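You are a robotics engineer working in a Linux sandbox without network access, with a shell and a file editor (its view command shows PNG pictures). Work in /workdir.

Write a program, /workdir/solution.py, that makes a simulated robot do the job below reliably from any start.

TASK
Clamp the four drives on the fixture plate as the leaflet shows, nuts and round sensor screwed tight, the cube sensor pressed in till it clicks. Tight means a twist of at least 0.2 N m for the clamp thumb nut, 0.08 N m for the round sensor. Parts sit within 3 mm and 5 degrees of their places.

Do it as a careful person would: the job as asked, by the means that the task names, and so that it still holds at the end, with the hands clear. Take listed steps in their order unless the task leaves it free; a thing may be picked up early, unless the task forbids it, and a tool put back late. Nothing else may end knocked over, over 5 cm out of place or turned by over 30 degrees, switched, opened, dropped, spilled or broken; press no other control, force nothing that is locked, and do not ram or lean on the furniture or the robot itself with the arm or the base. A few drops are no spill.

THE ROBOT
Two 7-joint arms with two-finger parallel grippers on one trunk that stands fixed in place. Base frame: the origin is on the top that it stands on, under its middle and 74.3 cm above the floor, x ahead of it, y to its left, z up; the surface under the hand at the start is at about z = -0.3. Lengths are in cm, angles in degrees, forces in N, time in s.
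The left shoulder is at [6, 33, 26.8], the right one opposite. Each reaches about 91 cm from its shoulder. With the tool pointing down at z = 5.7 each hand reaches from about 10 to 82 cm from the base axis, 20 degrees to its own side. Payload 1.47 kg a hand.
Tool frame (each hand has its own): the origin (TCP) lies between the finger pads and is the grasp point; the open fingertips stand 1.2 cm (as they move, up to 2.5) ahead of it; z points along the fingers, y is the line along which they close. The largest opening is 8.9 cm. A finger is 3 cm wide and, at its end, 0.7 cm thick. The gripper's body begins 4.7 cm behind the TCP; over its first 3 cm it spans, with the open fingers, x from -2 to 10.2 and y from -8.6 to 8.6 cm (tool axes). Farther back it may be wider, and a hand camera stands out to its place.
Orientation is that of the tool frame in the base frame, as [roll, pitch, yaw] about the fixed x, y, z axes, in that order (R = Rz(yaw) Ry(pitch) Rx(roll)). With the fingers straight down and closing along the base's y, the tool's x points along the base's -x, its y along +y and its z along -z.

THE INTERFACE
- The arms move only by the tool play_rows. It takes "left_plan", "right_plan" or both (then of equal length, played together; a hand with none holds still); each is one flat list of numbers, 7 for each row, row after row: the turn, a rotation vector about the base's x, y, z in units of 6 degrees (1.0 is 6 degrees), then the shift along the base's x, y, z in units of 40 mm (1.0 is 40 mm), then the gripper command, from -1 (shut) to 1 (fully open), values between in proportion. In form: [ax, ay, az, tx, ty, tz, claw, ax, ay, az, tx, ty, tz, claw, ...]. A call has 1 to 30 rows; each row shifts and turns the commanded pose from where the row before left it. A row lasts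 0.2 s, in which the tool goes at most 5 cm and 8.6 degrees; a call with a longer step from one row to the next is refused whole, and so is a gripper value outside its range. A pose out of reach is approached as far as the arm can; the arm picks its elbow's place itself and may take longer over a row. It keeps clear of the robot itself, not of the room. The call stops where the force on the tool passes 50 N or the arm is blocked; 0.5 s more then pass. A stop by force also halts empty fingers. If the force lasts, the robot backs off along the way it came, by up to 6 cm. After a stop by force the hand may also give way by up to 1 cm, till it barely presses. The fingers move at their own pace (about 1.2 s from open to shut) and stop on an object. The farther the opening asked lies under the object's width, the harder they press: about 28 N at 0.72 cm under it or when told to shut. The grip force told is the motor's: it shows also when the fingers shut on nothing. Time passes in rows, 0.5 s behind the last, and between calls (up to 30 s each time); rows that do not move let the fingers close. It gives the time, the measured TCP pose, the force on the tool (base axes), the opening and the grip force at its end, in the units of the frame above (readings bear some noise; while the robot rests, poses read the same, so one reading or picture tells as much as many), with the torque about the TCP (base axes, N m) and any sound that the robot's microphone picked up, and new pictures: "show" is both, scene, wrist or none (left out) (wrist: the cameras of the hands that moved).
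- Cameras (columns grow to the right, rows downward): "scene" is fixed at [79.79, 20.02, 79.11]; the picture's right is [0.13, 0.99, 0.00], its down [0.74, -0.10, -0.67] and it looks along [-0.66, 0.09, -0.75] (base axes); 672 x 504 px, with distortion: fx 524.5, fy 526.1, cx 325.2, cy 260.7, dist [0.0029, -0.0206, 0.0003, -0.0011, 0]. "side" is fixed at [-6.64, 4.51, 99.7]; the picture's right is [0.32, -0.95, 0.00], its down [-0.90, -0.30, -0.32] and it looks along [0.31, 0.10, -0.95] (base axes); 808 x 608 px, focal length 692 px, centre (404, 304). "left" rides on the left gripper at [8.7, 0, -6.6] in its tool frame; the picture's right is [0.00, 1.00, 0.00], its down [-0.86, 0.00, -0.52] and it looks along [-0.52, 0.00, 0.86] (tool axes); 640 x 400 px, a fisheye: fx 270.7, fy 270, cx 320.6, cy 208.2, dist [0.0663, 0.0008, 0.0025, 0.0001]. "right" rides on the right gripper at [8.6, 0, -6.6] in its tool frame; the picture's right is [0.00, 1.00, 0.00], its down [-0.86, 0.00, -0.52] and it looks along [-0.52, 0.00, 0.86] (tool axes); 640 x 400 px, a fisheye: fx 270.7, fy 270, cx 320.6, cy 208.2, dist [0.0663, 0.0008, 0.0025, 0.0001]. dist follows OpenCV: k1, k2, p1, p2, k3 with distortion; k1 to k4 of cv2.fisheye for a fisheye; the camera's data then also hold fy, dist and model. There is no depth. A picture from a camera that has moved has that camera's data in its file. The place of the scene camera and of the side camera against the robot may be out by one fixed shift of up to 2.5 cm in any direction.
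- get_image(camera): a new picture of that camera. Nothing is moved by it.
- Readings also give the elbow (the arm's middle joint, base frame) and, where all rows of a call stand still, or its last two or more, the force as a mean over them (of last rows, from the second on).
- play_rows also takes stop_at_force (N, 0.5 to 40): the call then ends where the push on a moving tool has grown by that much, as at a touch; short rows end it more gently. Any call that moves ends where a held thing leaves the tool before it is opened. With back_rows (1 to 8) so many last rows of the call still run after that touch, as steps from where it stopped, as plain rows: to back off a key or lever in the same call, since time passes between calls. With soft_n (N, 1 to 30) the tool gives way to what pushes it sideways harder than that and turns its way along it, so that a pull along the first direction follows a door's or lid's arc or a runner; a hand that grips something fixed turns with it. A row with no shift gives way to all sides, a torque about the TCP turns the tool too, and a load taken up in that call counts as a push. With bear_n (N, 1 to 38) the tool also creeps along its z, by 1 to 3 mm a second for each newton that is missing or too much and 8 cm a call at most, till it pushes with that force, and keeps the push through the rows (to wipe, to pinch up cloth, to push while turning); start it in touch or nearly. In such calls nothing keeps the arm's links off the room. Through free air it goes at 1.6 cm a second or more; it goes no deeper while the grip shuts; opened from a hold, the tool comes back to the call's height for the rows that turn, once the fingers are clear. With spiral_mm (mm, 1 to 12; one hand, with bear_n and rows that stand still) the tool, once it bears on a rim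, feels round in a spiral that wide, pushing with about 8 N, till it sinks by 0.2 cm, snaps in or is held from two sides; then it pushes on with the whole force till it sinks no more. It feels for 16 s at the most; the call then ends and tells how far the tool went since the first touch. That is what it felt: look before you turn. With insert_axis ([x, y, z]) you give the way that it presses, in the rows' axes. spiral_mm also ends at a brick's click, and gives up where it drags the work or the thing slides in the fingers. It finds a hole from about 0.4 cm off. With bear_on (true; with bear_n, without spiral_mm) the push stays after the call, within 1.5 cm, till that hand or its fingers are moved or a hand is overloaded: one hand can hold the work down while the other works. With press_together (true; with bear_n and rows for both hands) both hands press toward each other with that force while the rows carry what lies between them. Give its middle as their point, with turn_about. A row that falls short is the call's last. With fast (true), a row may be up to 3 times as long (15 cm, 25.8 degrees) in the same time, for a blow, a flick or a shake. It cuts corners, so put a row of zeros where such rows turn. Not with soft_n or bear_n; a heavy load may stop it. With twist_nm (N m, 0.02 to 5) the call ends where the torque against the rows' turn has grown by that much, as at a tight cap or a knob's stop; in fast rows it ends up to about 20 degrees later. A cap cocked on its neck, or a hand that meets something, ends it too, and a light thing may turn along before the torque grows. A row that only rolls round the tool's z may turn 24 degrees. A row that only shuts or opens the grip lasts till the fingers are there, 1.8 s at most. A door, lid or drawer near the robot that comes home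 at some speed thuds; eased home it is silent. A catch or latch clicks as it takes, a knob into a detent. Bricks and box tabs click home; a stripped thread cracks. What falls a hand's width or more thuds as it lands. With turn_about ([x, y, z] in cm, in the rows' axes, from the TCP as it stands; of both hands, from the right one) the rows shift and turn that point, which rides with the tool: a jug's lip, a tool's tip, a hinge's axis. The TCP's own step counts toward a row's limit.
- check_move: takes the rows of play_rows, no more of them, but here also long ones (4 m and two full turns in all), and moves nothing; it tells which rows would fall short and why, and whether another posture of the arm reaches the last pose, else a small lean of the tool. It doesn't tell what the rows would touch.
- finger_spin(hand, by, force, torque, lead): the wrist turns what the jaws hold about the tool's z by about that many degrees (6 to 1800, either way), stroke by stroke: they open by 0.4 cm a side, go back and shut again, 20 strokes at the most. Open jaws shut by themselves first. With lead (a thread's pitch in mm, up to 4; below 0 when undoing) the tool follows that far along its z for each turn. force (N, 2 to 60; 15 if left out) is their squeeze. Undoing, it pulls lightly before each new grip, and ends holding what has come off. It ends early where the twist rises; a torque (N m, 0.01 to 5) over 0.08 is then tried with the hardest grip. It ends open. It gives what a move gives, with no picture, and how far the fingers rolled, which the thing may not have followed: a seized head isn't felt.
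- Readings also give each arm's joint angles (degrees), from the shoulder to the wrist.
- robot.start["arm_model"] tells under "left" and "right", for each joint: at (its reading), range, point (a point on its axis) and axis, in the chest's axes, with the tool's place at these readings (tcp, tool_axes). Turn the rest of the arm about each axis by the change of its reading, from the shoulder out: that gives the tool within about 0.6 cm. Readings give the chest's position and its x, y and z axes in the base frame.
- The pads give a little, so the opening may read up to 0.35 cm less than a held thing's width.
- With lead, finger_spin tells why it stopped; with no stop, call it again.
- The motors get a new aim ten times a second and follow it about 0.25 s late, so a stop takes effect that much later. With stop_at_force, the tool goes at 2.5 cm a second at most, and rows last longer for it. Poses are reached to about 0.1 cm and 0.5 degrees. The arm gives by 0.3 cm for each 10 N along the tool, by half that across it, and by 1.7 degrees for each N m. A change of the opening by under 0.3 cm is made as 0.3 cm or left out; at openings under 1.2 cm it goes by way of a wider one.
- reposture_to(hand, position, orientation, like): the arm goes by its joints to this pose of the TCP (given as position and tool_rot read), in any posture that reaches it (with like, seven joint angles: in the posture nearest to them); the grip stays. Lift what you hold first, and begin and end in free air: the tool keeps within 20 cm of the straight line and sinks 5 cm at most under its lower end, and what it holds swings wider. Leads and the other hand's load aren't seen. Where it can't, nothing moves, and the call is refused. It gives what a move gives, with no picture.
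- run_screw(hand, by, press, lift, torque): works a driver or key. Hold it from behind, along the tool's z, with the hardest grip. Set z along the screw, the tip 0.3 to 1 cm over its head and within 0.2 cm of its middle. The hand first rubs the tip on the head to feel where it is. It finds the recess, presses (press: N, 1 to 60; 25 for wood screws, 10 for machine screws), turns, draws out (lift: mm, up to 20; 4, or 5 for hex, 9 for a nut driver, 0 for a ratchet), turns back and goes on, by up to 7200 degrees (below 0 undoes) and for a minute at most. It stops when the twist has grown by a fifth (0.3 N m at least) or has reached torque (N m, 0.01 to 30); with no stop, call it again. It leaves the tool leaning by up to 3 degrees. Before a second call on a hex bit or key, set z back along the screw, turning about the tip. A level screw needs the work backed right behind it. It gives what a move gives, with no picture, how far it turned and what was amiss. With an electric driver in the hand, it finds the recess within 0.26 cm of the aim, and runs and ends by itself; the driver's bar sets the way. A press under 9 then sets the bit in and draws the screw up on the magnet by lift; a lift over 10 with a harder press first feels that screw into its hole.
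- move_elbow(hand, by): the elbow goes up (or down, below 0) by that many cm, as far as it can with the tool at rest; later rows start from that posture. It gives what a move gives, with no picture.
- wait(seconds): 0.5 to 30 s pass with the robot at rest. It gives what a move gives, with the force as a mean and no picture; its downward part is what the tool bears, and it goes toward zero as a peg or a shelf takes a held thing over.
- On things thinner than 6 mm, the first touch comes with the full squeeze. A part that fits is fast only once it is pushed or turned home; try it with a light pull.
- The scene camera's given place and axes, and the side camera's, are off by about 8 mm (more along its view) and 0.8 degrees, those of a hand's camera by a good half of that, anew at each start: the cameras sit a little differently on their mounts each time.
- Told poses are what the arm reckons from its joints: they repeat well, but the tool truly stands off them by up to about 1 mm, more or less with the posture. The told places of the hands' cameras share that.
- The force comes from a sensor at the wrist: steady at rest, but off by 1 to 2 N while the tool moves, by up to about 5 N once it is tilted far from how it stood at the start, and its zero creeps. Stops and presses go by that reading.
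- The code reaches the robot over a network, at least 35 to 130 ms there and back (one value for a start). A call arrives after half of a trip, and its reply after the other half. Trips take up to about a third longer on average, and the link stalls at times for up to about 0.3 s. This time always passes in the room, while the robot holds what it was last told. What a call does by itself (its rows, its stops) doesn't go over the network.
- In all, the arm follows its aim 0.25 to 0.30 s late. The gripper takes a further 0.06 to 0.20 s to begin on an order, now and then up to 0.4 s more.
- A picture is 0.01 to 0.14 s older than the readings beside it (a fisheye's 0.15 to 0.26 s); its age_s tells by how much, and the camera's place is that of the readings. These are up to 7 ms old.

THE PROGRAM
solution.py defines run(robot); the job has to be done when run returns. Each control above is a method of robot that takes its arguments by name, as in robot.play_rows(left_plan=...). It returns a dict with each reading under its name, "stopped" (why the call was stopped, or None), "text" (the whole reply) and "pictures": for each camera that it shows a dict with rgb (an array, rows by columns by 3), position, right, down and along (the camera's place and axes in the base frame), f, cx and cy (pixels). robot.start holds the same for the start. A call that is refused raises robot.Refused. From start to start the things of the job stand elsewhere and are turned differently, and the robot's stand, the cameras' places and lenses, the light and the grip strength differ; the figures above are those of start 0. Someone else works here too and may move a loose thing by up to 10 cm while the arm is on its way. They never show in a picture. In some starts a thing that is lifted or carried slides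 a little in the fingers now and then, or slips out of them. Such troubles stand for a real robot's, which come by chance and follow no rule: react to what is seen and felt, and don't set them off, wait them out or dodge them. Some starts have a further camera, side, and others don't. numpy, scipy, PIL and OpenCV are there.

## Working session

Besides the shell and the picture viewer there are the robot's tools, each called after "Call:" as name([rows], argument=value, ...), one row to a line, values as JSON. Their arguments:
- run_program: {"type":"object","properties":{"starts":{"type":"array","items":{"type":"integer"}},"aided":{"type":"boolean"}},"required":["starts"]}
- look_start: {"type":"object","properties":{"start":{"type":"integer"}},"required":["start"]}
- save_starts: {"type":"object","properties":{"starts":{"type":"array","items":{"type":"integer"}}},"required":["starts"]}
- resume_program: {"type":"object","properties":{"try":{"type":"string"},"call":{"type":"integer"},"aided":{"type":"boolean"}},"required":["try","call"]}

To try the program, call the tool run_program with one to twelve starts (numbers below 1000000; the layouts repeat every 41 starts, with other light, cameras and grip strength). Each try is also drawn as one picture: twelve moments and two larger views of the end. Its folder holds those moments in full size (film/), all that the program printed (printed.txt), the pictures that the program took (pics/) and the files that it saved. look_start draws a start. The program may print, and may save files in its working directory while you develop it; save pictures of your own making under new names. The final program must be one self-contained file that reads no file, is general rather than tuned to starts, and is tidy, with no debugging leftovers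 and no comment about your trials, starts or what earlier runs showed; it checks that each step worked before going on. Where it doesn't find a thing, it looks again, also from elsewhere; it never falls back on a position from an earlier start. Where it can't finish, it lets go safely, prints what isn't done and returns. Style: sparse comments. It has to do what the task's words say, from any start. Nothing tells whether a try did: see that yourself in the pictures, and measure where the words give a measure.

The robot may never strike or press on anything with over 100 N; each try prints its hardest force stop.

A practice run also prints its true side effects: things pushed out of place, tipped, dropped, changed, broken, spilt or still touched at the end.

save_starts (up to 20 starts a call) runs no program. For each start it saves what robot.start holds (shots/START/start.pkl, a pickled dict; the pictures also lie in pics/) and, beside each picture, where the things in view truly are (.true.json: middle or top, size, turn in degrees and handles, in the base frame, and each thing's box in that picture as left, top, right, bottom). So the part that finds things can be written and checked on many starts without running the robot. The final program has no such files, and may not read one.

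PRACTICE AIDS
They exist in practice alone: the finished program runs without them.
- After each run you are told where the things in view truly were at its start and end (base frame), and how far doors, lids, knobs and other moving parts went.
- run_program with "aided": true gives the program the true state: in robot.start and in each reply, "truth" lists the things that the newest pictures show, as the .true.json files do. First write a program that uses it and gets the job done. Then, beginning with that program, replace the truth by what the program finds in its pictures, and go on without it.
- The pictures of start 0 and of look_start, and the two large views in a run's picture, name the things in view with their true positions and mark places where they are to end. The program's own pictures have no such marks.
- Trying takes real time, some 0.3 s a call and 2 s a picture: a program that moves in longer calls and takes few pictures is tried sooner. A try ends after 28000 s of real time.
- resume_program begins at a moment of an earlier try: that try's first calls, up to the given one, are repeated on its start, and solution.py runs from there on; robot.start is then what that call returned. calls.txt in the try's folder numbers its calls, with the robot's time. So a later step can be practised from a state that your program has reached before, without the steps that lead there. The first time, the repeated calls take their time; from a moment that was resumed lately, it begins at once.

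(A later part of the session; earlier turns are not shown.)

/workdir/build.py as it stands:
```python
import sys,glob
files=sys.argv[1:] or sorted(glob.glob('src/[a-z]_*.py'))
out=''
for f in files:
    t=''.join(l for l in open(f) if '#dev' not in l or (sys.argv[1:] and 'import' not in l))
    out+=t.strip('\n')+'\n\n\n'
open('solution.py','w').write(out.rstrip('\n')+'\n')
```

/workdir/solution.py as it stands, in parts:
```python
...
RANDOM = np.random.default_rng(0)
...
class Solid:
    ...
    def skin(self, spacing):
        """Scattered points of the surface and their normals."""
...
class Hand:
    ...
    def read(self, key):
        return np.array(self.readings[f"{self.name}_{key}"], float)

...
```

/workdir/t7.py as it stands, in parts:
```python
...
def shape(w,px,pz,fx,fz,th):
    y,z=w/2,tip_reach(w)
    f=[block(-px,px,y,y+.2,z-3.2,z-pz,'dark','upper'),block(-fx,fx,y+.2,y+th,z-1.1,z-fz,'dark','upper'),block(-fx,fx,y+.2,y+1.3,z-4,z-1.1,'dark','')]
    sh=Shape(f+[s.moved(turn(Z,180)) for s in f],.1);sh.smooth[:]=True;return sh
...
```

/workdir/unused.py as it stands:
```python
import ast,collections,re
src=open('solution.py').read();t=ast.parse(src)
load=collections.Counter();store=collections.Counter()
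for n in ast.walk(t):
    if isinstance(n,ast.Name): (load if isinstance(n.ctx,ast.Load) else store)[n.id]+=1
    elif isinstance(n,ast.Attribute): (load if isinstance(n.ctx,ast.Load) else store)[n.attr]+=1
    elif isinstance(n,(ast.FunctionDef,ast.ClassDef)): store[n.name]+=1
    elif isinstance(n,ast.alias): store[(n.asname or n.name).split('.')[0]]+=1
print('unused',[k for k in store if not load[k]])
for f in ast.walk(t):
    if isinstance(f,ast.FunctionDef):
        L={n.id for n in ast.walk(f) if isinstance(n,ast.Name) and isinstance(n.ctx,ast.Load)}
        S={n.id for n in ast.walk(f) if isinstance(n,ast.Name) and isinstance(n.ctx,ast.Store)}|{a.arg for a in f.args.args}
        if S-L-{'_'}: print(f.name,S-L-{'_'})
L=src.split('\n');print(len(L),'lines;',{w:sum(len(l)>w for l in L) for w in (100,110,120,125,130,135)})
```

```bash
cd /workdir && cp -r src src_049 && python3 build.py && python3 unused.py; wc solution.py; awk 'length>120{print FILENAME": "FNR": "length}' solution.py; ls; diff -r src_042 src | head -400
```

```text
unused ['run', '__init__', '_']
sight_load {'self'}
offer {'self'}
screw {'self'}
press {'self'}
2435 lines; {100: 210, 110: 95, 120: 1, 125: 0, 130: 0, 135: 0}
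  2434  14739 119188 solution.py
solution.py: 1376: 121
__pycache__
b.sh
ba0.py
base0.py
bench.py
bshow.py
build.py
cams1.pkl
cases
crop.py
dev_log.py
dev_truth.py
dv.py
e2.py
ed.py
exp_arm.py
exp_drag.py
exp_drop.py
exp_flip.py
exp_nut.py
exp_stuck.py
fails.py
full.py
lb.sh
lc.sh
lg.sh
loc.py
ls.sh
m2.py
m3.py
mc.py
mc_cases.pkl
meas.py
mk.sh
mont.py
mounts.pkl
mv.py
pics
plot_lay.py
resume.py
rp.py
runs
sh.py
shots
solution.py
solution_041_clean.py
solution_043_clean.py
src
src_016
src_022
src_024
src_029
src_034
src_035
src_037
src_038
src_040
src_042
src_049
start0
t1.py
t10.py
t100.py
t101.py
t102.py
t103.py
t104.py
t105.py
t106.py
t107.py
t108.py
t109.py
t11.py
t110.py
t111.py
t112.py
t113.py
t12.py
t13.py
t14.py
t15.py
t16.py
t17.py
t18.py
t19.py
t2.py
t20.py
t21.py
t22.py
t23.py
t24.py
t25.py
t26.py
t27.py
t28.py
t29.py
t3.py
t30.py
t31.py
t32.py
t33.py
t34.py
t35.py
t36.py
t37.py
t37b.py
t38.py
t39.py
t4.py
t40.py
t41.py
t42.py
t43.py
t44.py
t45.py
t46.py
t47.py
t48.py
t49.py
t5.py
t50.py
t51.py
t52.py
t53.py
t54.py
t55.py
t56.py
t57.py
t58.py
t59.py
t6.py
t60.py
t61.py
t62.py
t63.py
t64.py
t65.py
t66.py
t67.py
t68.py
t69.py
t7.py
t70.py
t71.py
t71b.py
t72.py
t73.py
t74.py
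t75.py
t76.py
t77.py
t78.py
t79.py
t8.py
t80.py
t81.py
t82.py
t83.py
t84.py
t85.py
t86.py
t87.py
t88.py
t89.py
t9.py
t90.py
t91.py
t92.py
t93.py
t94.py
t95.py
t96.py
t97.py
t98.py
t99.py
tr.py
unused.py
v
x1.py
x2.py
x3.py
x4.py
x5.py
x6.py
diff -r src_042/g_motion.py src/g_motion.py
110a111,121
>     def rise(self, T):
>         """Goes straight up; an arm that does not follow the rows lifts its elbow and goes by its joints."""
>         try:
>             self.line(T, 8)
>         except NoWay:
>             self.call("move_elbow", hand=self.name, by=5)
>             Q = self.arm.solve(T, 0.5)
>             change = np.abs(Q - self.joints).max(1) + 5 * np.maximum(0, 3 - self.arm.slack(Q).min(1))
>             if change.min(initial=np.inf) > 40 or not self.reposture(Q[change.argmin()]):
>                 raise
> 
diff -r src_042/h_finding.py src/h_finding.py
116a117,127
>     def best_slide(self, shape, T):
>         """The pose, slid and turned a little from a given one, that best suits all the colours on top of a shape."""
>         x, y, yaw = np.mgrid[-12:12:0.6, -12:12:0.6, -40:41:4].reshape(3, -1)
>         turns, slides, scores = spin(2, np.radians(yaw)), np.c_[x, y, 0 * x], 0
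>         for paint in self.views[0].masks:
>             probes = RANDOM.permutation(shape.skin[(shape.skin_paints == paint) & (shape.skin_normals[:, 2] > 0.5)])[:40]
>             for point in probes:
>                 share = self.share(paint, round(point[2] / LAYER))
>                 scores += on_map(share, apply(T, turns @ point + slides)) / len(probes)
>         return T @ flat(*slides[scores.argmax()], yaw[scores.argmax()])
> 
diff -r src_042/k_grasps.py src/k_grasps.py
19a20
> ANY_WAY, ANY_LEAN = tuple(range(0, 360, 30)), (0, -12, 12, -25, 25, -40, 40, -55, 55)
21d21
< ANY_WAY = tuple(range(0, 360, 30))
58a59,66
> def bite(shape, tip, approach, closing):
>     """Where along their line the pads would close on a part; None unless they get a hold on faces square to them."""
>     x, y, z = ((shape.skin - tip) @ np.c_[np.cross(closing, approach), closing, approach]).T
>     inside = np.minimum(1.5 - np.abs(x), -z)
>     met, held = y[inside > -0.1], y[(inside > 0.15) & (np.abs(shape.skin_normals @ closing) > 0.95)]
>     return (met.min(), met.max()) if len(held) and np.ptp(held) > max(np.ptp(met) - 0.3, 0.62) else None
> 
> 
64c72,73
<     for way in ANY_WAY if shape.is_round and abs(up[2]) > 0.5 else (0, 90, 180, 270):
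---
>     heights = sorted({max(floor + 0.2, top - depth) for depth in (2.2, 1.3, 0.9, 0.55)})
>     for way in range(0, 360, 15 if shape.is_round and abs(up[2]) > 0.5 else 90):
67,71c76,77
<         sides, ends = extent(shape, closing), extent(shape, along)
<         if np.ptp(sides) > 7.5:
<             continue
<         leans = np.radians((0, -20, 20, -40, 40))
<         for depth, spare, offset, lean in itertools.product((2.2, 0.9), (0.9, 0.45), (0, -1, 1), leans):
---
>         ends = extent(shape, along)
>         for (rank, height), offset, lean in itertools.product(enumerate(heights), (0, -1, 1), np.radians(ANY_LEAN)):
73,77c79,86
<             tip = (along * (np.mean(ends) + out + 0.7 * np.sin(lean)) + closing * np.mean(sides)
<                    + up * (max(floor + 0.2, top - depth) + 1.5 * abs(np.sin(lean))))
<             yield Grasp(tip, along * np.sin(lean) - up * np.cos(lean), closing, np.ptp(sides), spare,
<                         2 * abs(offset) + 8 * abs(lean) + 2 * (depth < 1) + 3 * abs(closing[2]) + 5 * (0.9 - spare),
<                         min(0.7, np.ptp(sides) / 2))
---
>             approach = along * np.sin(lean) - up * np.cos(lean)
>             tip = along * (np.mean(ends) + out + 0.7 * np.sin(lean)) + up * (height + 1.5 * abs(np.sin(lean)))
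>             sides = bite(shape, tip, approach, closing)
>             for spare in (0.9, 0.45) if sides and np.ptp(sides) < 7.5 else ():
>                 width = round(np.ptp(sides), 1)
>                 yield Grasp(tip + closing * np.mean(sides), approach, closing, width, spare,
>                             2 * abs(offset) + 8 * abs(lean) + 1.5 * rank + 3 * abs(closing[2]) + 5 * (0.9 - spare),
>                             min(0.7, width / 2))
228,229c237,238
<     goals, touches = [], []
<     for way, length in itertools.product(yaw_of(part.pose) + np.arange(0, 360, 15), (2.5, 4.5)):
---
>     goals, touches, ways = [], [], yaw_of(part.pose) + np.arange(0, 360, 15)
>     for way, length in itertools.product(ways, (2.5, 4.5)):
233c242
<     for way, lean in itertools.product(ANY_WAY, (0, -20, 20, -40, 40)):
---
>     for way, lean in itertools.product(ways, ANY_LEAN):
236a246
>     plan_drag.note = touches, goals  #dev
diff -r src_042/m_looking.py src/m_looking.py
195a196,210
>     def find_plate(self, census, old):
>         """Looks for the plate together with all that is built on it; if in vain, it keeps its old pose."""
>         plate = self.plate
>         plate.pose = old
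>         if not self.built:
>             return census.find(plate, [Z], [0.0])
>         T = census.best_slide(self.assembly, old)
>         for aside in (0.5, 0.4, 0.25):
>             T = self.fit(plate, census.views, T, aside).pose
>         self.move(plate, T)
>         found = self.follow(plate, census.views, 0.15)
>         if not found:
>             self.move(plate, old)
>         return found
> 
210c225
<         for part, old in sorted(gone.items(), key=lambda item: -item[0].shape.half.max()):
---
>         for part, old in sorted(gone.items(), key=lambda item: (item[0] is not self.plate, -item[0].shape.half.max())):
212,216c227,230
<             found = census.find(part, LOOKS[part.kind][2], ANY_FLOOR, place)
<             if part is self.plate and old is not None:
<                 new, part.pose = part.pose, old
<                 self.move(part, new if found else old)
<             gone[part] = found
---
>             if part is self.plate:
>                 gone[part] = self.find_plate(census, old)
>             else:
>                 gone[part] = census.find(part, LOOKS[part.kind][2], ANY_FLOOR, place)
diff -r src_042/n_job.py src/n_job.py
56c56
<             hand.line(high, 8)
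---
>             hand.rise(high)
```

```bash
cd /workdir && python3 - <<'E'
p='src/h_finding.py'
s=open(p).read()
old="""            probes = RANDOM.permutation(shape.skin[(shape.skin_paints == paint) & (shape.skin_normals[:, 2] > 0.5)])[:40]
"""
new="""            on_top = (shape.skin_paints == paint) & (shape.skin_normals[:, 2] > 0.5)
            probes = RANDOM.permutation(shape.skin[on_top])[:40]
"""
assert old in s
open(p,'w').write(s.replace(old,new))
E
rm -rf src_049 && cp -r src src_049 && python3 build.py && python3 unused.py; awk 'length>120{print FILENAME": "FNR": "length}' solution.py; python3 -c "import ast;ast.parse(open('solution.py').read())"; grep -n "open(\|pickle\|#dev\|imwrite\|truth" solution.py; cp solution.py solution_049_clean.py
```

```text
unused ['run', '__init__', '_']
sight_load {'self'}
offer {'self'}
screw {'self'}
press {'self'}
2436 lines; {100: 209, 110: 94, 120: 0, 125: 0, 130: 0, 135: 0}
```

Call:
run_program(starts=[157,158,159,160,161,162,163,164,165,166,167,168])

```text
start 157: the program ran to its end; ended at 1693 s after 789 calls; force stops 0; side effects: none; picture: runs/049_start157/film.png
truly, at the start (base frame, cm): fixture plate middle [27.0, 11.8, 5.4], turned -93.0 degrees; comb block middle [46.0, 10.8, 1.3], turned -86.0 degrees; comb block middle [44.3, -13.8, 1.3], turned 74.0 degrees; red test drive middle [24.3, 28.0, 3.9], turned -95.0 degrees; yellow test drive middle [24.7, 33.2, 3.9], turned -95.0 degrees; blue test drive middle [24.1, 25.4, 3.9], turned -95.0 degrees; green test drive middle [24.5, 30.6, 3.9], turned -95.0 degrees; spacer sleeve middle [35.7, -4.4, 4.1], turned -98.0 degrees; spacer sleeve middle [34.9, -10.0, 4.1], turned -98.0 degrees; clamp bar middle [39.9, 12.4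, 0.6], turned -102.0 degrees; clamp thumb nut middle [15.0, 13.1, 0.8], turned 177.0 degrees; clamp thumb nut middle [6.8, 7.6, 0.8], turned -146.0 degrees; round sensor middle [14.0, 8.6, 0.7], turned 120.0 degrees; cube sensor middle [23.1, 0.4, 0.9], turned 85.0 degrees; drive fixture leaflet middle [59.3, 9.9, 13.1], turned -93.0 degrees; drive holder middle [24.4, 29.3, 1.0], turned -95.0 degrees
truly, at the end (base frame, cm): fixture plate middle [26.8, 12.0, 5.4], turned -93.0 degrees; comb block middle [22.0, 12.2, 2.6], turned -93.0 degrees; comb block middle [31.7, 11.7, 2.6], turned 87.0 degrees; red test drive middle [27.1, 15.8, 5.4], turned -93.0 degrees; yellow test drive middle [26.9, 13.2, 5.4], turned -93.0 degrees; blue test drive middle [26.8, 10.6, 5.4], turned -93.0 degrees; green test drive middle [26.7, 8.0, 5.4], turned -93.0 degrees; spacer sleeve middle [27.2, 19.2, 5.3], turned -91.0 degrees; spacer sleeve middle [26.5, 4.9, 5.3], turned -89.0 degrees; clamp bar middle [26.8, 12.0, 9.7], turned -93.0 degrees; clamp thumb nut middle [27.2, 19.2, 11.1], turned -156.0 degrees; clamp thumb nut middle [26.5, 4.8, 11.1], turned -177.0 degrees; round sensor middle [21.3, 4.9, 3.8], turned 65.0 degrees; cube sensor middle [26.8, 12.0, 11.2], turned -93.0 degrees
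Trying again: the round sensor slipped out of the fingers.
Trying again: the second sleeve slipped out of the fingers.
Trying again: the fingers do not get round the cube sensor.
Trying again: the fingers do not get round the cube sensor.
Trying again: the fingers do not get round the cube sensor.
Trying again: the fingers do not get round the cube sensor.
The fixture is built.

start 158: the program ran to its end; ended at 1320 s after 616 calls; force stops 0; side effects: none; picture: runs/049_start158/film.png
truly, at the start (base frame, cm): fixture plate middle [17.8, 18.5, 5.3], turned 4.0 degrees; comb block middle [35.7, 37.4, 1.2], turned -86.0 degrees; comb block middle [43.7, 19.6, 1.2], turned -87.0 degrees; red test drive middle [21.8, 36.0, 3.8], turned -106.0 degrees; yellow test drive middle [23.2, 41.0, 3.8], turned -106.0 degrees; blue test drive middle [21.1, 33.5, 3.8], turned -106.0 degrees; green test drive middle [22.5, 38.5, 3.8], turned -106.0 degrees; spacer sleeve middle [36.7, 6.9, 3.9], turned -92.0 degrees; spacer sleeve middle [36.4, 1.3, 3.9], turned -92.0 degrees; clamp bar middle [37.4, 21.4, 0.5], turned -85.0 degrees; clamp thumb nut middle [43.9, 5.3, 0.6], turned 80.0 degrees; clamp thumb nut middle [42.3, -3.2, 0.6], turned -175.0 degrees; round sensor middle [15.3, 7.3, 0.5], turned 128.0 degrees; cube sensor middle [33.0, 14.3, 0.5], turned -178.0 degrees; drive fixture leaflet middle [56.2, 23.2, 12.9], turned -84.0 degrees; peg board middle [30.4, 4.3, 0.8], turned -92.0 degrees
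truly, at the end (base frame, cm): fixture plate middle [17.9, 18.5, 5.3], turned 5.0 degrees; comb block middle [18.3, 13.7, 2.5], turned 5.0 degrees; comb block middle [17.5, 23.4, 2.5], turned -176.0 degrees; red test drive middle [14.1, 18.1, 5.3], turned 5.0 degrees; yellow test drive middle [16.6, 18.3, 5.3], turned 5.0 degrees; blue test drive middle [19.2, 18.5, 5.3], turned 5.0 degrees; green test drive middle [21.8, 18.8, 5.3], turned 5.0 degrees; spacer sleeve middle [10.8, 17.9, 5.1], turned -79.0 degrees; spacer sleeve middle [25.1, 19.1, 5.1], turned -87.0 degrees; clamp bar middle [17.9, 18.5, 9.6], turned 5.0 degrees; clamp thumb nut middle [25.1, 19.1, 10.9], turned 75.0 degrees; clamp thumb nut middle [10.7, 17.9, 10.9], turned 171.0 degrees; round sensor middle [25.7, 14.0, 3.6], turned 51.0 degrees; cube sensor middle [17.9, 18.5, 11.1], turned 95.0 degrees
The fixture is built.

start 159: the program ran to its end; ended at 1465 s after 660 calls; force stops 0; side effects: none; picture: runs/049_start159/film.png
truly, at the start (base frame, cm): fixture plate middle [26.0, 12.9, 4.8], turned 166.0 degrees; comb block middle [48.2, 16.5, 0.7], turned -112.0 degrees; comb block middle [42.9, 28.9, 0.7], turned -31.0 degrees; red test drive middle [29.9, 27.4, 3.3], turned -92.0 degrees; yellow test drive middle [30.0, 32.6, 3.3], turned -92.0 degrees; blue test drive middle [29.8, 24.8, 3.3], turned -92.0 degrees; green test drive middle [29.9, 30.0, 3.3], turned -92.0 degrees; spacer sleeve middle [26.5, -5.3, 3.4], turned -98.0 degrees; spacer sleeve middle [25.8, -10.9, 3.4], turned -98.0 degrees; clamp bar middle [40.9, 14.8, 0.0], turned -100.0 degrees; clamp thumb nut middle [37.0, -3.1, 0.1], turned -8.0 degrees; clamp thumb nut middle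 [51.1, -14.7, 0.1], turned -55.0 degrees; round sensor middle [25.7, 0.5, 0.0], turned -134.0 degrees; cube sensor middle [10.4, -4.4, 0.3], turned 156.0 degrees; peg board middle [20.0, -7.2, 0.3], turned -98.0 degrees; memory strip middle [33.0, -17.6, 1.3], turned -1.0 degrees
truly, at the end (base frame, cm): fixture plate middle [25.9, 12.8, 4.8], turned 167.0 degrees; comb block middle [24.8, 8.1, 2.0], turned -12.0 degrees; comb block middle [27.0, 17.6, 2.0], turned 167.0 degrees; red test drive middle [29.6, 12.0, 4.8], turned 167.0 degrees; yellow test drive middle [27.2, 12.5, 4.8], turned 166.0 degrees; blue test drive middle [24.6, 13.1, 4.8], turned 167.0 degrees; green test drive middle [22.1, 13.6, 4.8], turned 166.0 degrees; spacer sleeve middle [32.8, 11.2, 4.6], turned -98.0 degrees; spacer sleeve middle [18.8, 14.4, 4.6], turned -104.0 degrees; clamp bar middle [25.9, 12.8, 9.1], turned -13.0 degrees; clamp thumb nut middle [32.9, 11.2, 10.4], turned -32.0 degrees; clamp thumb nut middle [18.9, 14.4, 10.4], turned -116.0 degrees; round sensor middle [19.8, 19.5, 3.1], turned 180.0 degrees; cube sensor middle [25.9, 12.8, 10.6], turned 77.0 degrees
Trying again: the first thumb nut is not seen in its seat.
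Trying again: the cube sensor slipped out of the fingers.
The fixture is built.

start 160: the program ran to its end; ended at 1371 s after 619 calls; force stops 0; side effects: none; picture: runs/049_start160/film.png
truly, at the start (base frame, cm): fixture plate middle [26.8, 22.4, 4.7], turned -83.0 degrees; comb block middle [40.3, 41.6, 0.6], turned -107.0 degrees; comb block middle [46.0, 7.8, 0.6], turned 134.0 degrees; red test drive middle [24.4, 37.1, 3.2], turned -83.0 degrees; yellow test drive middle [23.8, 42.3, 3.2], turned -83.0 degrees; blue test drive middle [24.8, 34.5, 3.2], turned -83.0 degrees; green test drive middle [24.1, 39.7, 3.2], turned -83.0 degrees; spacer sleeve middle [36.7, 8.7, 3.3], turned -84.0 degrees; spacer sleeve middle [37.2, 3.1, 3.3], turned -84.0 degrees; clamp bar middle [39.5, 22.5, -0.1], turned -88.0 degrees; clamp thumb nut middle [15.0, 20.8, 0.0], turned 172.0 degrees; clamp thumb nut middle [45.7, 20.4, 0.0], turned -153.0 degrees; round sensor middle [12.9, -4.4, -0.1], turned 141.0 degrees; cube sensor middle [33.3, 9.2, 0.5], turned 25.0 degrees; peg board middle [30.8, 5.3, 0.2], turned -84.0 degrees; memory strip middle [32.8, -7.3, 1.2], turned 7.0 degrees
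truly, at the end (base frame, cm): fixture plate middle [26.6, 22.5, 4.7], turned -84.0 degrees; comb block middle [31.5, 23.1, 1.9], turned 96.0 degrees; comb block middle [21.8, 22.1, 1.9], turned -84.0 degrees; red test drive middle [26.2, 26.4, 4.7], turned -84.0 degrees; yellow test drive middle [26.5, 23.8, 4.7], turned -84.0 degrees; blue test drive middle [26.8, 21.3, 4.7], turned -85.0 degrees; green test drive middle [27.1, 18.7, 4.7], turned -84.0 degrees; spacer sleeve middle [25.9, 29.7, 4.5], turned -87.0 degrees; spacer sleeve middle [27.4, 15.4, 4.5], turned -83.0 degrees; clamp bar middle [26.7, 22.6, 9.0], turned -84.0 degrees; clamp thumb nut middle [27.4, 15.3, 10.3], turned 163.0 degrees; clamp thumb nut middle [25.9, 29.7, 10.3], turned -158.0 degrees; round sensor middle [22.3, 14.6, 3.0], turned -145.0 degrees; cube sensor middle [26.7, 22.6, 10.5], turned -84.0 degrees
Trying again: the second comb is no longer where it was.
The fixture is built.

start 161: the program ran to its end; ended at 1348 s after 603 calls; force stops 0; side effects: none; picture: runs/049_start161/film.png
truly, at the start (base frame, cm): fixture plate middle [25.8, 22.7, 4.9], turned -87.0 degrees; comb block middle [38.8, 39.8, 0.8], turned -100.0 degrees; comb block middle [42.9, 17.7, 0.8], turned 102.0 degrees; red test drive middle [22.8, 38.7, 3.4], turned -98.0 degrees; yellow test drive middle [23.6, 43.9, 3.4], turned -98.0 degrees; blue test drive middle [22.4, 36.1, 3.4], turned -98.0 degrees; green test drive middle [23.2, 41.3, 3.4], turned -98.0 degrees; spacer sleeve middle [37.1, 6.9, 3.6], turned -87.0 degrees; spacer sleeve middle [37.5, 1.3, 3.6], turned -87.0 degrees; clamp bar middle [36.6, 22.5, 0.2], turned -90.0 degrees; clamp thumb nut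 middle [12.5, 10.0, 0.3], turned -93.0 degrees; clamp thumb nut middle [16.1, 3.3, 0.3], turned -44.0 degrees; round sensor middle [42.7, -4.2, 0.2], turned 101.0 degrees; cube sensor middle [26.0, -2.4, 0.5], turned -87.0 degrees; memory strip middle [29.9, -7.3, 1.5], turned 3.0 degrees; peg board middle [31.1, 3.7, 0.4], turned -87.0 degrees
truly, at the end (base frame, cm): fixture plate middle [25.8, 22.8, 4.9], turned -88.0 degrees; comb block middle [21.0, 22.6, 2.1], turned -87.0 degrees; comb block middle [30.7, 23.0, 2.1], turned 92.0 degrees; red test drive middle [25.7, 26.7, 4.9], turned -88.0 degrees; yellow test drive middle [25.9, 24.1, 4.9], turned -88.0 degrees; blue test drive middle [26.0, 21.5, 4.9], turned -88.0 degrees; green test drive middle [26.0, 18.9, 4.9], turned -88.0 degrees; spacer sleeve middle [25.6, 30.0, 4.8], turned -92.0 degrees; spacer sleeve middle [26.2, 15.6, 4.8], turned -89.0 degrees; clamp bar middle [25.8, 22.8, 9.3], turned -87.0 degrees; clamp thumb nut middle [25.5, 30.0, 10.6], turned -93.0 degrees; clamp thumb nut middle [26.1, 15.6, 10.6], turned -56.0 degrees; round sensor middle [20.9, 15.2, 3.3], turned -77.0 degrees; cube sensor middle [25.8, 22.8, 10.7], turned -87.0 degrees
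The fixture is built.

start 162: the program ran to its end; ended at 1522 s after 728 calls; force stops 0; side effects: none; picture: runs/049_start162/film.png
truly, at the start (base frame, cm): fixture plate middle [29.2, 10.0, 5.5], turned -95.0 degrees; comb block middle [46.8, 16.9, 1.4], turned 94.0 degrees; comb block middle [44.6, -14.6, 1.4], turned 96.0 degrees; red test drive middle [27.4, 25.6, 4.0], turned -96.0 degrees; yellow test drive middle [27.9, 30.7, 4.0], turned -96.0 degrees; blue test drive middle [27.1, 23.0, 4.0], turned -96.0 degrees; green test drive middle [27.7, 28.2, 4.0], turned -96.0 degrees; spacer sleeve middle [35.1, -4.1, 4.2], turned -89.0 degrees; spacer sleeve middle [35.2, -9.7, 4.2], turned -89.0 degrees; clamp bar middle [40.5, 8.8, 0.7], turned -97.0 degrees; clamp thumb nut middle [11.1, -4.8, 0.9], turned -84.0 degrees; clamp thumb nut middle [30.6, -8.7, 1.5], turned 159.0 degrees; round sensor middle [44.4, -3.2, 0.7], turned 139.0 degrees; cube sensor middle [15.2, -7.2, 0.7], turned 67.0 degrees; peg board middle [28.9, -6.9, 1.0], turned -89.0 degrees; drive holder middle [27.5, 26.9, 1.1], turned -96.0 degrees
truly, at the end (base frame, cm): fixture plate middle [29.1, 10.1, 5.5], turned -96.0 degrees; comb block middle [34.0, 9.5, 2.7], turned 84.0 degrees; comb block middle [24.2, 10.5, 2.7], turned -96.0 degrees; red test drive middle [29.6, 13.8, 5.5], turned -96.0 degrees; yellow test drive middle [29.3, 11.3, 5.5], turned -96.0 degrees; blue test drive middle [29.0, 8.7, 5.5], turned -96.0 degrees; green test drive middle [28.7, 6.1, 5.5], turned -96.0 degrees; spacer sleeve middle [29.8, 17.2, 5.4], turned -96.0 degrees; spacer sleeve middle [28.4, 3.0, 5.4], turned -92.0 degrees; clamp bar middle [29.2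, 10.1, 9.8], turned -96.0 degrees; clamp thumb nut middle [28.4, 2.9, 11.2], turned -102.0 degrees; clamp thumb nut middle [29.8, 17.2, 11.2], turned 134.0 degrees; round sensor middle [23.2, 3.2, 3.9], turned -125.0 degrees; cube sensor middle [29.2, 10.1, 11.3], turned -96.0 degrees
Trying again: the red drive is no longer where it was.
Trying again: the clamp bar is not seen in its seat.
Trying again: the cube sensor is no longer where it was.
The fixture is built.

start 163: the program ran to its end; ended at 1325 s after 586 calls; force stops 0; side effects: none; picture: runs/049_start163/film.png
truly, at the start (base frame, cm): fixture plate middle [30.4, 15.7, 5.5], turned 94.0 degrees; comb block middle [50.1, 22.0, 1.4], turned 79.0 degrees; comb block middle [45.0, -3.7, 1.4], turned -88.0 degrees; red test drive middle [32.4, 31.0, 4.0], turned -93.0 degrees; yellow test drive middle [32.6, 36.2, 4.0], turned -93.0 degrees; blue test drive middle [32.3, 28.4, 4.0], turned -93.0 degrees; green test drive middle [32.5, 33.6, 4.0], turned -93.0 degrees; spacer sleeve middle [31.3, 1.1, 4.2], turned -72.0 degrees; spacer sleeve middle [33.0, -4.2, 4.2], turned -72.0 degrees; clamp bar middle [42.3, 13.3, 0.7], turned -99.0 degrees; clamp thumb nut middle [18.9, -8.0, 1.5], turned -95.0 degrees; clamp thumb nut middle [39.6, -9.0, 0.9], turned -139.0 degrees; round sensor middle [44.9, 30.8, 0.7], turned 37.0 degrees; cube sensor middle [17.0, 20.2, 0.7], turned -125.0 degrees; drive fixture leaflet middle [63.0, 10.4, 13.2], turned -92.0 degrees; peg board middle [26.3, -3.5, 1.0], turned -72.0 degrees
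truly, at the end (base frame, cm): fixture plate middle [30.3, 15.7, 5.5], turned 94.0 degrees; comb block middle [25.5, 15.3, 2.7], turned -85.0 degrees; comb block middle [35.2, 16.1, 2.7], turned 94.0 degrees; red test drive middle [30.6, 11.8, 5.5], turned 95.0 degrees; yellow test drive middle [30.5, 14.3, 5.5], turned 95.0 degrees; blue test drive middle [30.2, 17.0, 5.5], turned 95.0 degrees; green test drive middle [30.1, 19.6, 5.5], turned 95.0 degrees; spacer sleeve middle [30.8, 8.5, 5.4], turned -92.0 degrees; spacer sleeve middle [29.8, 22.9, 5.4], turned -81.0 degrees; clamp bar middle [30.3, 15.7, 9.8], turned -86.0 degrees; clamp thumb nut middle [29.8, 22.9, 11.2], turned -112.0 degrees; clamp thumb nut middle [30.8, 8.5, 11.2], turned -158.0 degrees; round sensor middle [34.9, 23.5, 3.9], turned 54.0 degrees; cube sensor middle [30.3, 15.7, 11.3], turned -86.0 degrees
The fixture is built.

start 164: the program ran to its end; ended at 1400 s after 603 calls; force stops 0; side effects: none; picture: runs/049_start164/film.png
truly, at the start (base frame, cm): fixture plate middle [14.3, 13.6, 5.3], turned -83.0 degrees; comb block middle [40.9, 31.6, 1.2], turned -66.0 degrees; comb block middle [37.2, 11.9, 1.2], turned 130.0 degrees; red test drive middle [24.6, 34.4, 3.8], turned -82.0 degrees; yellow test drive middle [23.9, 39.5, 3.8], turned -82.0 degrees; blue test drive middle [24.9, 31.8, 3.8], turned -82.0 degrees; green test drive middle [24.2, 37.0, 3.8], turned -82.0 degrees; spacer sleeve middle [37.0, 3.1, 4.0], turned -85.0 degrees; spacer sleeve middle [37.6, -2.4, 4.0], turned -85.0 degrees; clamp bar middle [35.3, 27.1, 0.5], turned -85.0 degrees; clamp thumb nut middle [17.2, -0.3, 0.7], turned 52.0 degrees; clamp thumb nut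 middle [37.0, -7.1, 0.7], turned 153.0 degrees; round sensor middle [29.1, 25.9, 0.5], turned 59.0 degrees; cube sensor middle [47.5, -3.0, 0.5], turned -179.0 degrees; drive fixture leaflet middle [58.8, 21.3, 13.0], turned -84.0 degrees; drive holder middle [24.4, 35.7, 0.9], turned -82.0 degrees
truly, at the end (base frame, cm): fixture plate middle [14.4, 13.6, 5.3], turned -83.0 degrees; comb block middle [19.3, 14.1, 2.5], turned 97.0 degrees; comb block middle [9.6, 13.1, 2.5], turned -83.0 degrees; red test drive middle [14.0, 17.5, 5.3], turned -84.0 degrees; yellow test drive middle [14.3, 14.9, 5.3], turned -84.0 degrees; blue test drive middle [14.6, 12.3, 5.3], turned -84.0 degrees; green test drive middle [14.9, 9.7, 5.3], turned -84.0 degrees; spacer sleeve middle [13.6, 20.7, 5.2], turned -106.0 degrees; spacer sleeve middle [15.3, 6.5, 5.2], turned -79.0 degrees; clamp bar middle [14.5, 13.7, 9.6], turned -84.0 degrees; clamp thumb nut middle [13.6, 20.7, 11.0], turned 36.0 degrees; clamp thumb nut middle [15.3, 6.4, 11.0], turned 152.0 degrees; round sensor middle [10.2, 5.6, 3.7], turned -75.0 degrees; cube sensor middle [14.5, 13.7, 11.1], turned 97.0 degrees
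Trying again: the cube sensor is no longer where it was.
The fixture is built.

start 165: the program ran to its end; ended at 1230 s after 555 calls; force stops 0; side effects: none; picture: runs/049_start165/film.png
truly, at the start (base frame, cm): fixture plate middle [22.4, 10.1, 5.4], turned -28.0 degrees; comb block middle [49.6, 24.7, 1.3], turned -80.0 degrees; comb block middle [47.0, -5.6, 1.3], turned 75.0 degrees; red test drive middle [30.0, 25.9, 3.9], turned -99.0 degrees; yellow test drive middle [30.8, 31.0, 3.9], turned -99.0 degrees; blue test drive middle [29.6, 23.3, 3.9], turned -99.0 degrees; green test drive middle [30.4, 28.5, 3.9], turned -99.0 degrees; spacer sleeve middle [37.9, -5.5, 4.0], turned -95.0 degrees; spacer sleeve middle [37.4, -11.1, 4.0], turned -95.0 degrees; clamp bar middle [41.9, 7.8, 0.6], turned -95.0 degrees; clamp thumb nut middle [35.9, -15.9, 0.7], turned -107.0 degrees; clamp thumb nut middle [15.5, -16.3, 0.7], turned 89.0 degrees; round sensor middle [36.3, 10.2, 0.6], turned 171.0 degrees; cube sensor middle [42.6, -16.2, 0.6], turned -84.0 degrees; drive fixture leaflet middle [61.5, 0.3, 13.0], turned -95.0 degrees; peg board middle [31.5, -7.7, 0.9], turned -95.0 degrees
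truly, at the end (base frame, cm): fixture plate middle [22.5, 10.2, 5.4], turned -28.0 degrees; comb block middle [20.2, 5.8, 2.6], turned -28.0 degrees; comb block middle [24.8, 14.4, 2.6], turned 152.0 degrees; red test drive middle [19.1, 11.9, 5.4], turned -28.0 degrees; yellow test drive middle [21.4, 10.7, 5.4], turned -28.0 degrees; blue test drive middle [23.7, 9.4, 5.4], turned -28.0 degrees; green test drive middle [25.9, 8.2, 5.4], turned -28.0 degrees; spacer sleeve middle [16.2, 13.6, 5.2], turned -90.0 degrees; spacer sleeve middle [28.8, 6.8, 5.2], turned -84.0 degrees; clamp bar middle [22.5, 10.2, 9.7], turned -29.0 degrees; clamp thumb nut middle [16.1, 13.6, 11.0], turned -66.0 degrees; clamp thumb nut middle [28.8, 6.8, 11.0], turned 83.0 degrees; round sensor middle [26.6, 2.1, 3.7], turned -80.0 degrees; cube sensor middle [22.5, 10.2, 11.2], turned 152.0 degrees
The fixture is built.

start 166: the program ran to its end; ended at 1317 s after 570 calls; force stops 0; side effects: none; picture: runs/049_start166/film.png
truly, at the start (base frame, cm): fixture plate middle [29.4, 23.4, 4.8], turned -89.0 degrees; comb block middle [46.2, 29.8, 0.7], turned 94.0 degrees; comb block middle [47.1, 16.6, 0.7], turned 91.0 degrees; red test drive middle [29.8, 39.6, 3.3], turned -94.0 degrees; yellow test drive middle [30.2, 44.8, 3.3], turned -94.0 degrees; blue test drive middle [29.6, 37.0, 3.3], turned -94.0 degrees; green test drive middle [30.0, 42.2, 3.3], turned -94.0 degrees; spacer sleeve middle [30.6, 10.0, 3.4], turned -86.0 degrees; spacer sleeve middle [31.0, 4.4, 3.4], turned -86.0 degrees; clamp bar middle [40.4, 30.1, 0.0], turned -84.0 degrees; clamp thumb nut middle [16.3, 21.4, 0.1], turned -146.0 degrees; clamp thumb nut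 middle [39.0, 1.5, 0.1], turned 80.0 degrees; round sensor middle [37.9, 9.1, 0.0], turned 113.0 degrees; cube sensor middle [27.0, 10.0, 0.6], turned 19.0 degrees; memory strip middle [32.4, -6.8, 1.3], turned 1.0 degrees; memory strip middle [32.4, -9.2, 1.3], turned 1.0 degrees
truly, at the end (base frame, cm): fixture plate middle [29.5, 23.4, 4.8], turned -89.0 degrees; comb block middle [24.7, 23.2, 2.0], turned -89.0 degrees; comb block middle [34.4, 23.5, 2.0], turned 92.0 degrees; red test drive middle [29.5, 27.2, 4.8], turned -88.0 degrees; yellow test drive middle [29.5, 24.7, 4.8], turned -89.0 degrees; blue test drive middle [29.6, 22.0, 4.8], turned -89.0 degrees; green test drive middle [29.7, 19.5, 4.8], turned -89.0 degrees; spacer sleeve middle [29.3, 30.6, 4.6], turned -95.0 degrees; spacer sleeve middle [29.7, 16.1, 4.6], turned -90.0 degrees; clamp bar middle [29.5, 23.4, 9.1], turned -89.0 degrees; clamp thumb nut middle [29.3, 30.6, 10.4], turned -176.0 degrees; clamp thumb nut middle [29.6, 16.2, 10.4], turned 62.0 degrees; round sensor middle [24.4, 15.9, 3.1], turned -100.0 degrees; cube sensor middle [29.5, 23.4, 10.6], turned -88.0 degrees
The fixture is built.

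start 167: the program ran to its end; ended at 1324 s after 575 calls; force stops 0; side effects: none; picture: runs/049_start167/film.png
truly, at the start (base frame, cm): fixture plate middle [29.5, 17.2, 5.4], turned -97.0 degrees; comb block middle [41.4, 32.8, 1.3], turned 148.0 degrees; comb block middle [48.9, 19.1, 1.3], turned -111.0 degrees; red test drive middle [24.7, 34.1, 3.9], turned -87.0 degrees; yellow test drive middle [24.4, 39.3, 3.9], turned -87.0 degrees; blue test drive middle [24.9, 31.5, 3.9], turned -87.0 degrees; green test drive middle [24.6, 36.7, 3.9], turned -87.0 degrees; spacer sleeve middle [36.4, 1.3, 4.1], turned -97.0 degrees; spacer sleeve middle [35.7, -4.3, 4.1], turned -97.0 degrees; clamp bar middle [41.2, 13.8, 0.6], turned -109.0 degrees; clamp thumb nut middle [18.1, 19.6, 0.8], turned -178.0 degrees; clamp thumb nut middle [27.5, -7.2, 0.8], turned -154.0 degrees; round sensor middle [16.5, -0.3, 0.7], turned 121.0 degrees; cube sensor middle [24.1, 2.3, 1.2], turned 8.0 degrees; drive fixture leaflet middle [61.7, 13.4, 13.1], turned -97.0 degrees; peg board middle [29.9, -0.8, 0.9], turned -97.0 degrees
truly, at the end (base frame, cm): fixture plate middle [29.4, 17.2, 5.4], turned -98.0 degrees; comb block middle [34.3, 16.7, 2.6], turned 82.0 degrees; comb block middle [24.7, 18.0, 2.6], turned -98.0 degrees; red test drive middle [30.1, 21.2, 5.4], turned -98.0 degrees; yellow test drive middle [29.7, 18.6, 5.4], turned -98.0 degrees; blue test drive middle [29.4, 16.0, 5.4], turned -98.0 degrees; green test drive middle [29.0, 13.5, 5.4], turned -98.0 degrees; spacer sleeve middle [30.3, 24.4, 5.3], turned -98.0 degrees; spacer sleeve middle [28.5, 10.1, 5.3], turned -101.0 degrees; clamp bar middle [29.5, 17.3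, 9.8], turned -98.0 degrees; clamp thumb nut middle [28.5, 10.1, 11.1], turned 174.0 degrees; clamp thumb nut middle [30.4, 24.4, 11.1], turned 107.0 degrees; round sensor middle [23.3, 10.6, 3.8], turned -95.0 degrees; cube sensor middle [29.5, 17.3, 11.2], turned 82.0 degrees
Trying again: the round sensor is no longer where it was.
The fixture is built.

start 168: the program ran to its end; ended at 1262 s after 573 calls; force stops 0; side effects: none; picture: runs/049_start168/film.png
truly, at the start (base frame, cm): fixture plate middle [31.9, 10.5, 5.3], turned -96.0 degrees; comb block middle [50.4, 5.9, 1.2], turned -103.0 degrees; comb block middle [46.6, -11.8, 1.2], turned 82.0 degrees; red test drive middle [32.2, 27.9, 3.8], turned -101.0 degrees; yellow test drive middle [33.1, 33.1, 3.8], turned -101.0 degrees; blue test drive middle [31.7, 25.4, 3.8], turned -101.0 degrees; green test drive middle [32.6, 30.5, 3.8], turned -101.0 degrees; spacer sleeve middle [39.1, -5.4, 3.9], turned -93.0 degrees; spacer sleeve middle [38.8, -11.0, 3.9], turned -93.0 degrees; clamp bar middle [45.0, 7.6, 0.5], turned -102.0 degrees; clamp thumb nut middle [45.7, 25.2, 0.6], turned -123.0 degrees; clamp thumb nut middle [13.1, 4.8, 0.6], turned -94.0 degrees; round sensor middle [49.1, 19.6, 0.5], turned -14.0 degrees; cube sensor middle [14.1, 12.2, 0.5], turned -19.0 degrees; drive holder middle [32.4, 29.2, 0.9], turned -101.0 degrees; drive fixture leaflet middle [64.1, 6.9, 12.9], turned -96.0 degrees
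truly, at the end (base frame, cm): fixture plate middle [31.8, 10.6, 5.3], turned -97.0 degrees; comb block middle [27.0, 11.1, 2.5], turned -97.0 degrees; comb block middle [36.7, 9.9, 2.5], turned 83.0 degrees; red test drive middle [32.4, 14.3, 5.3], turned -97.0 degrees; yellow test drive middle [32.1, 11.8, 5.3], turned -97.0 degrees; blue test drive middle [31.8, 9.2, 5.3], turned -98.0 degrees; green test drive middle [31.5, 6.7, 5.3], turned -97.0 degrees; spacer sleeve middle [32.7, 17.7, 5.1], turned -97.0 degrees; spacer sleeve middle [31.0, 3.4, 5.1], turned -102.0 degrees; clamp bar middle [31.9, 10.5, 9.6], turned -97.0 degrees; clamp thumb nut middle [31.0, 3.4, 10.9], turned -155.0 degrees; clamp thumb nut middle [32.7, 17.7, 10.9], turned -114.0 degrees; round sensor middle [25.8, 3.8, 3.6], turned 44.0 degrees; cube sensor middle [31.9, 10.5, 11.1], turned 173.0 degrees
The fixture is built.
```

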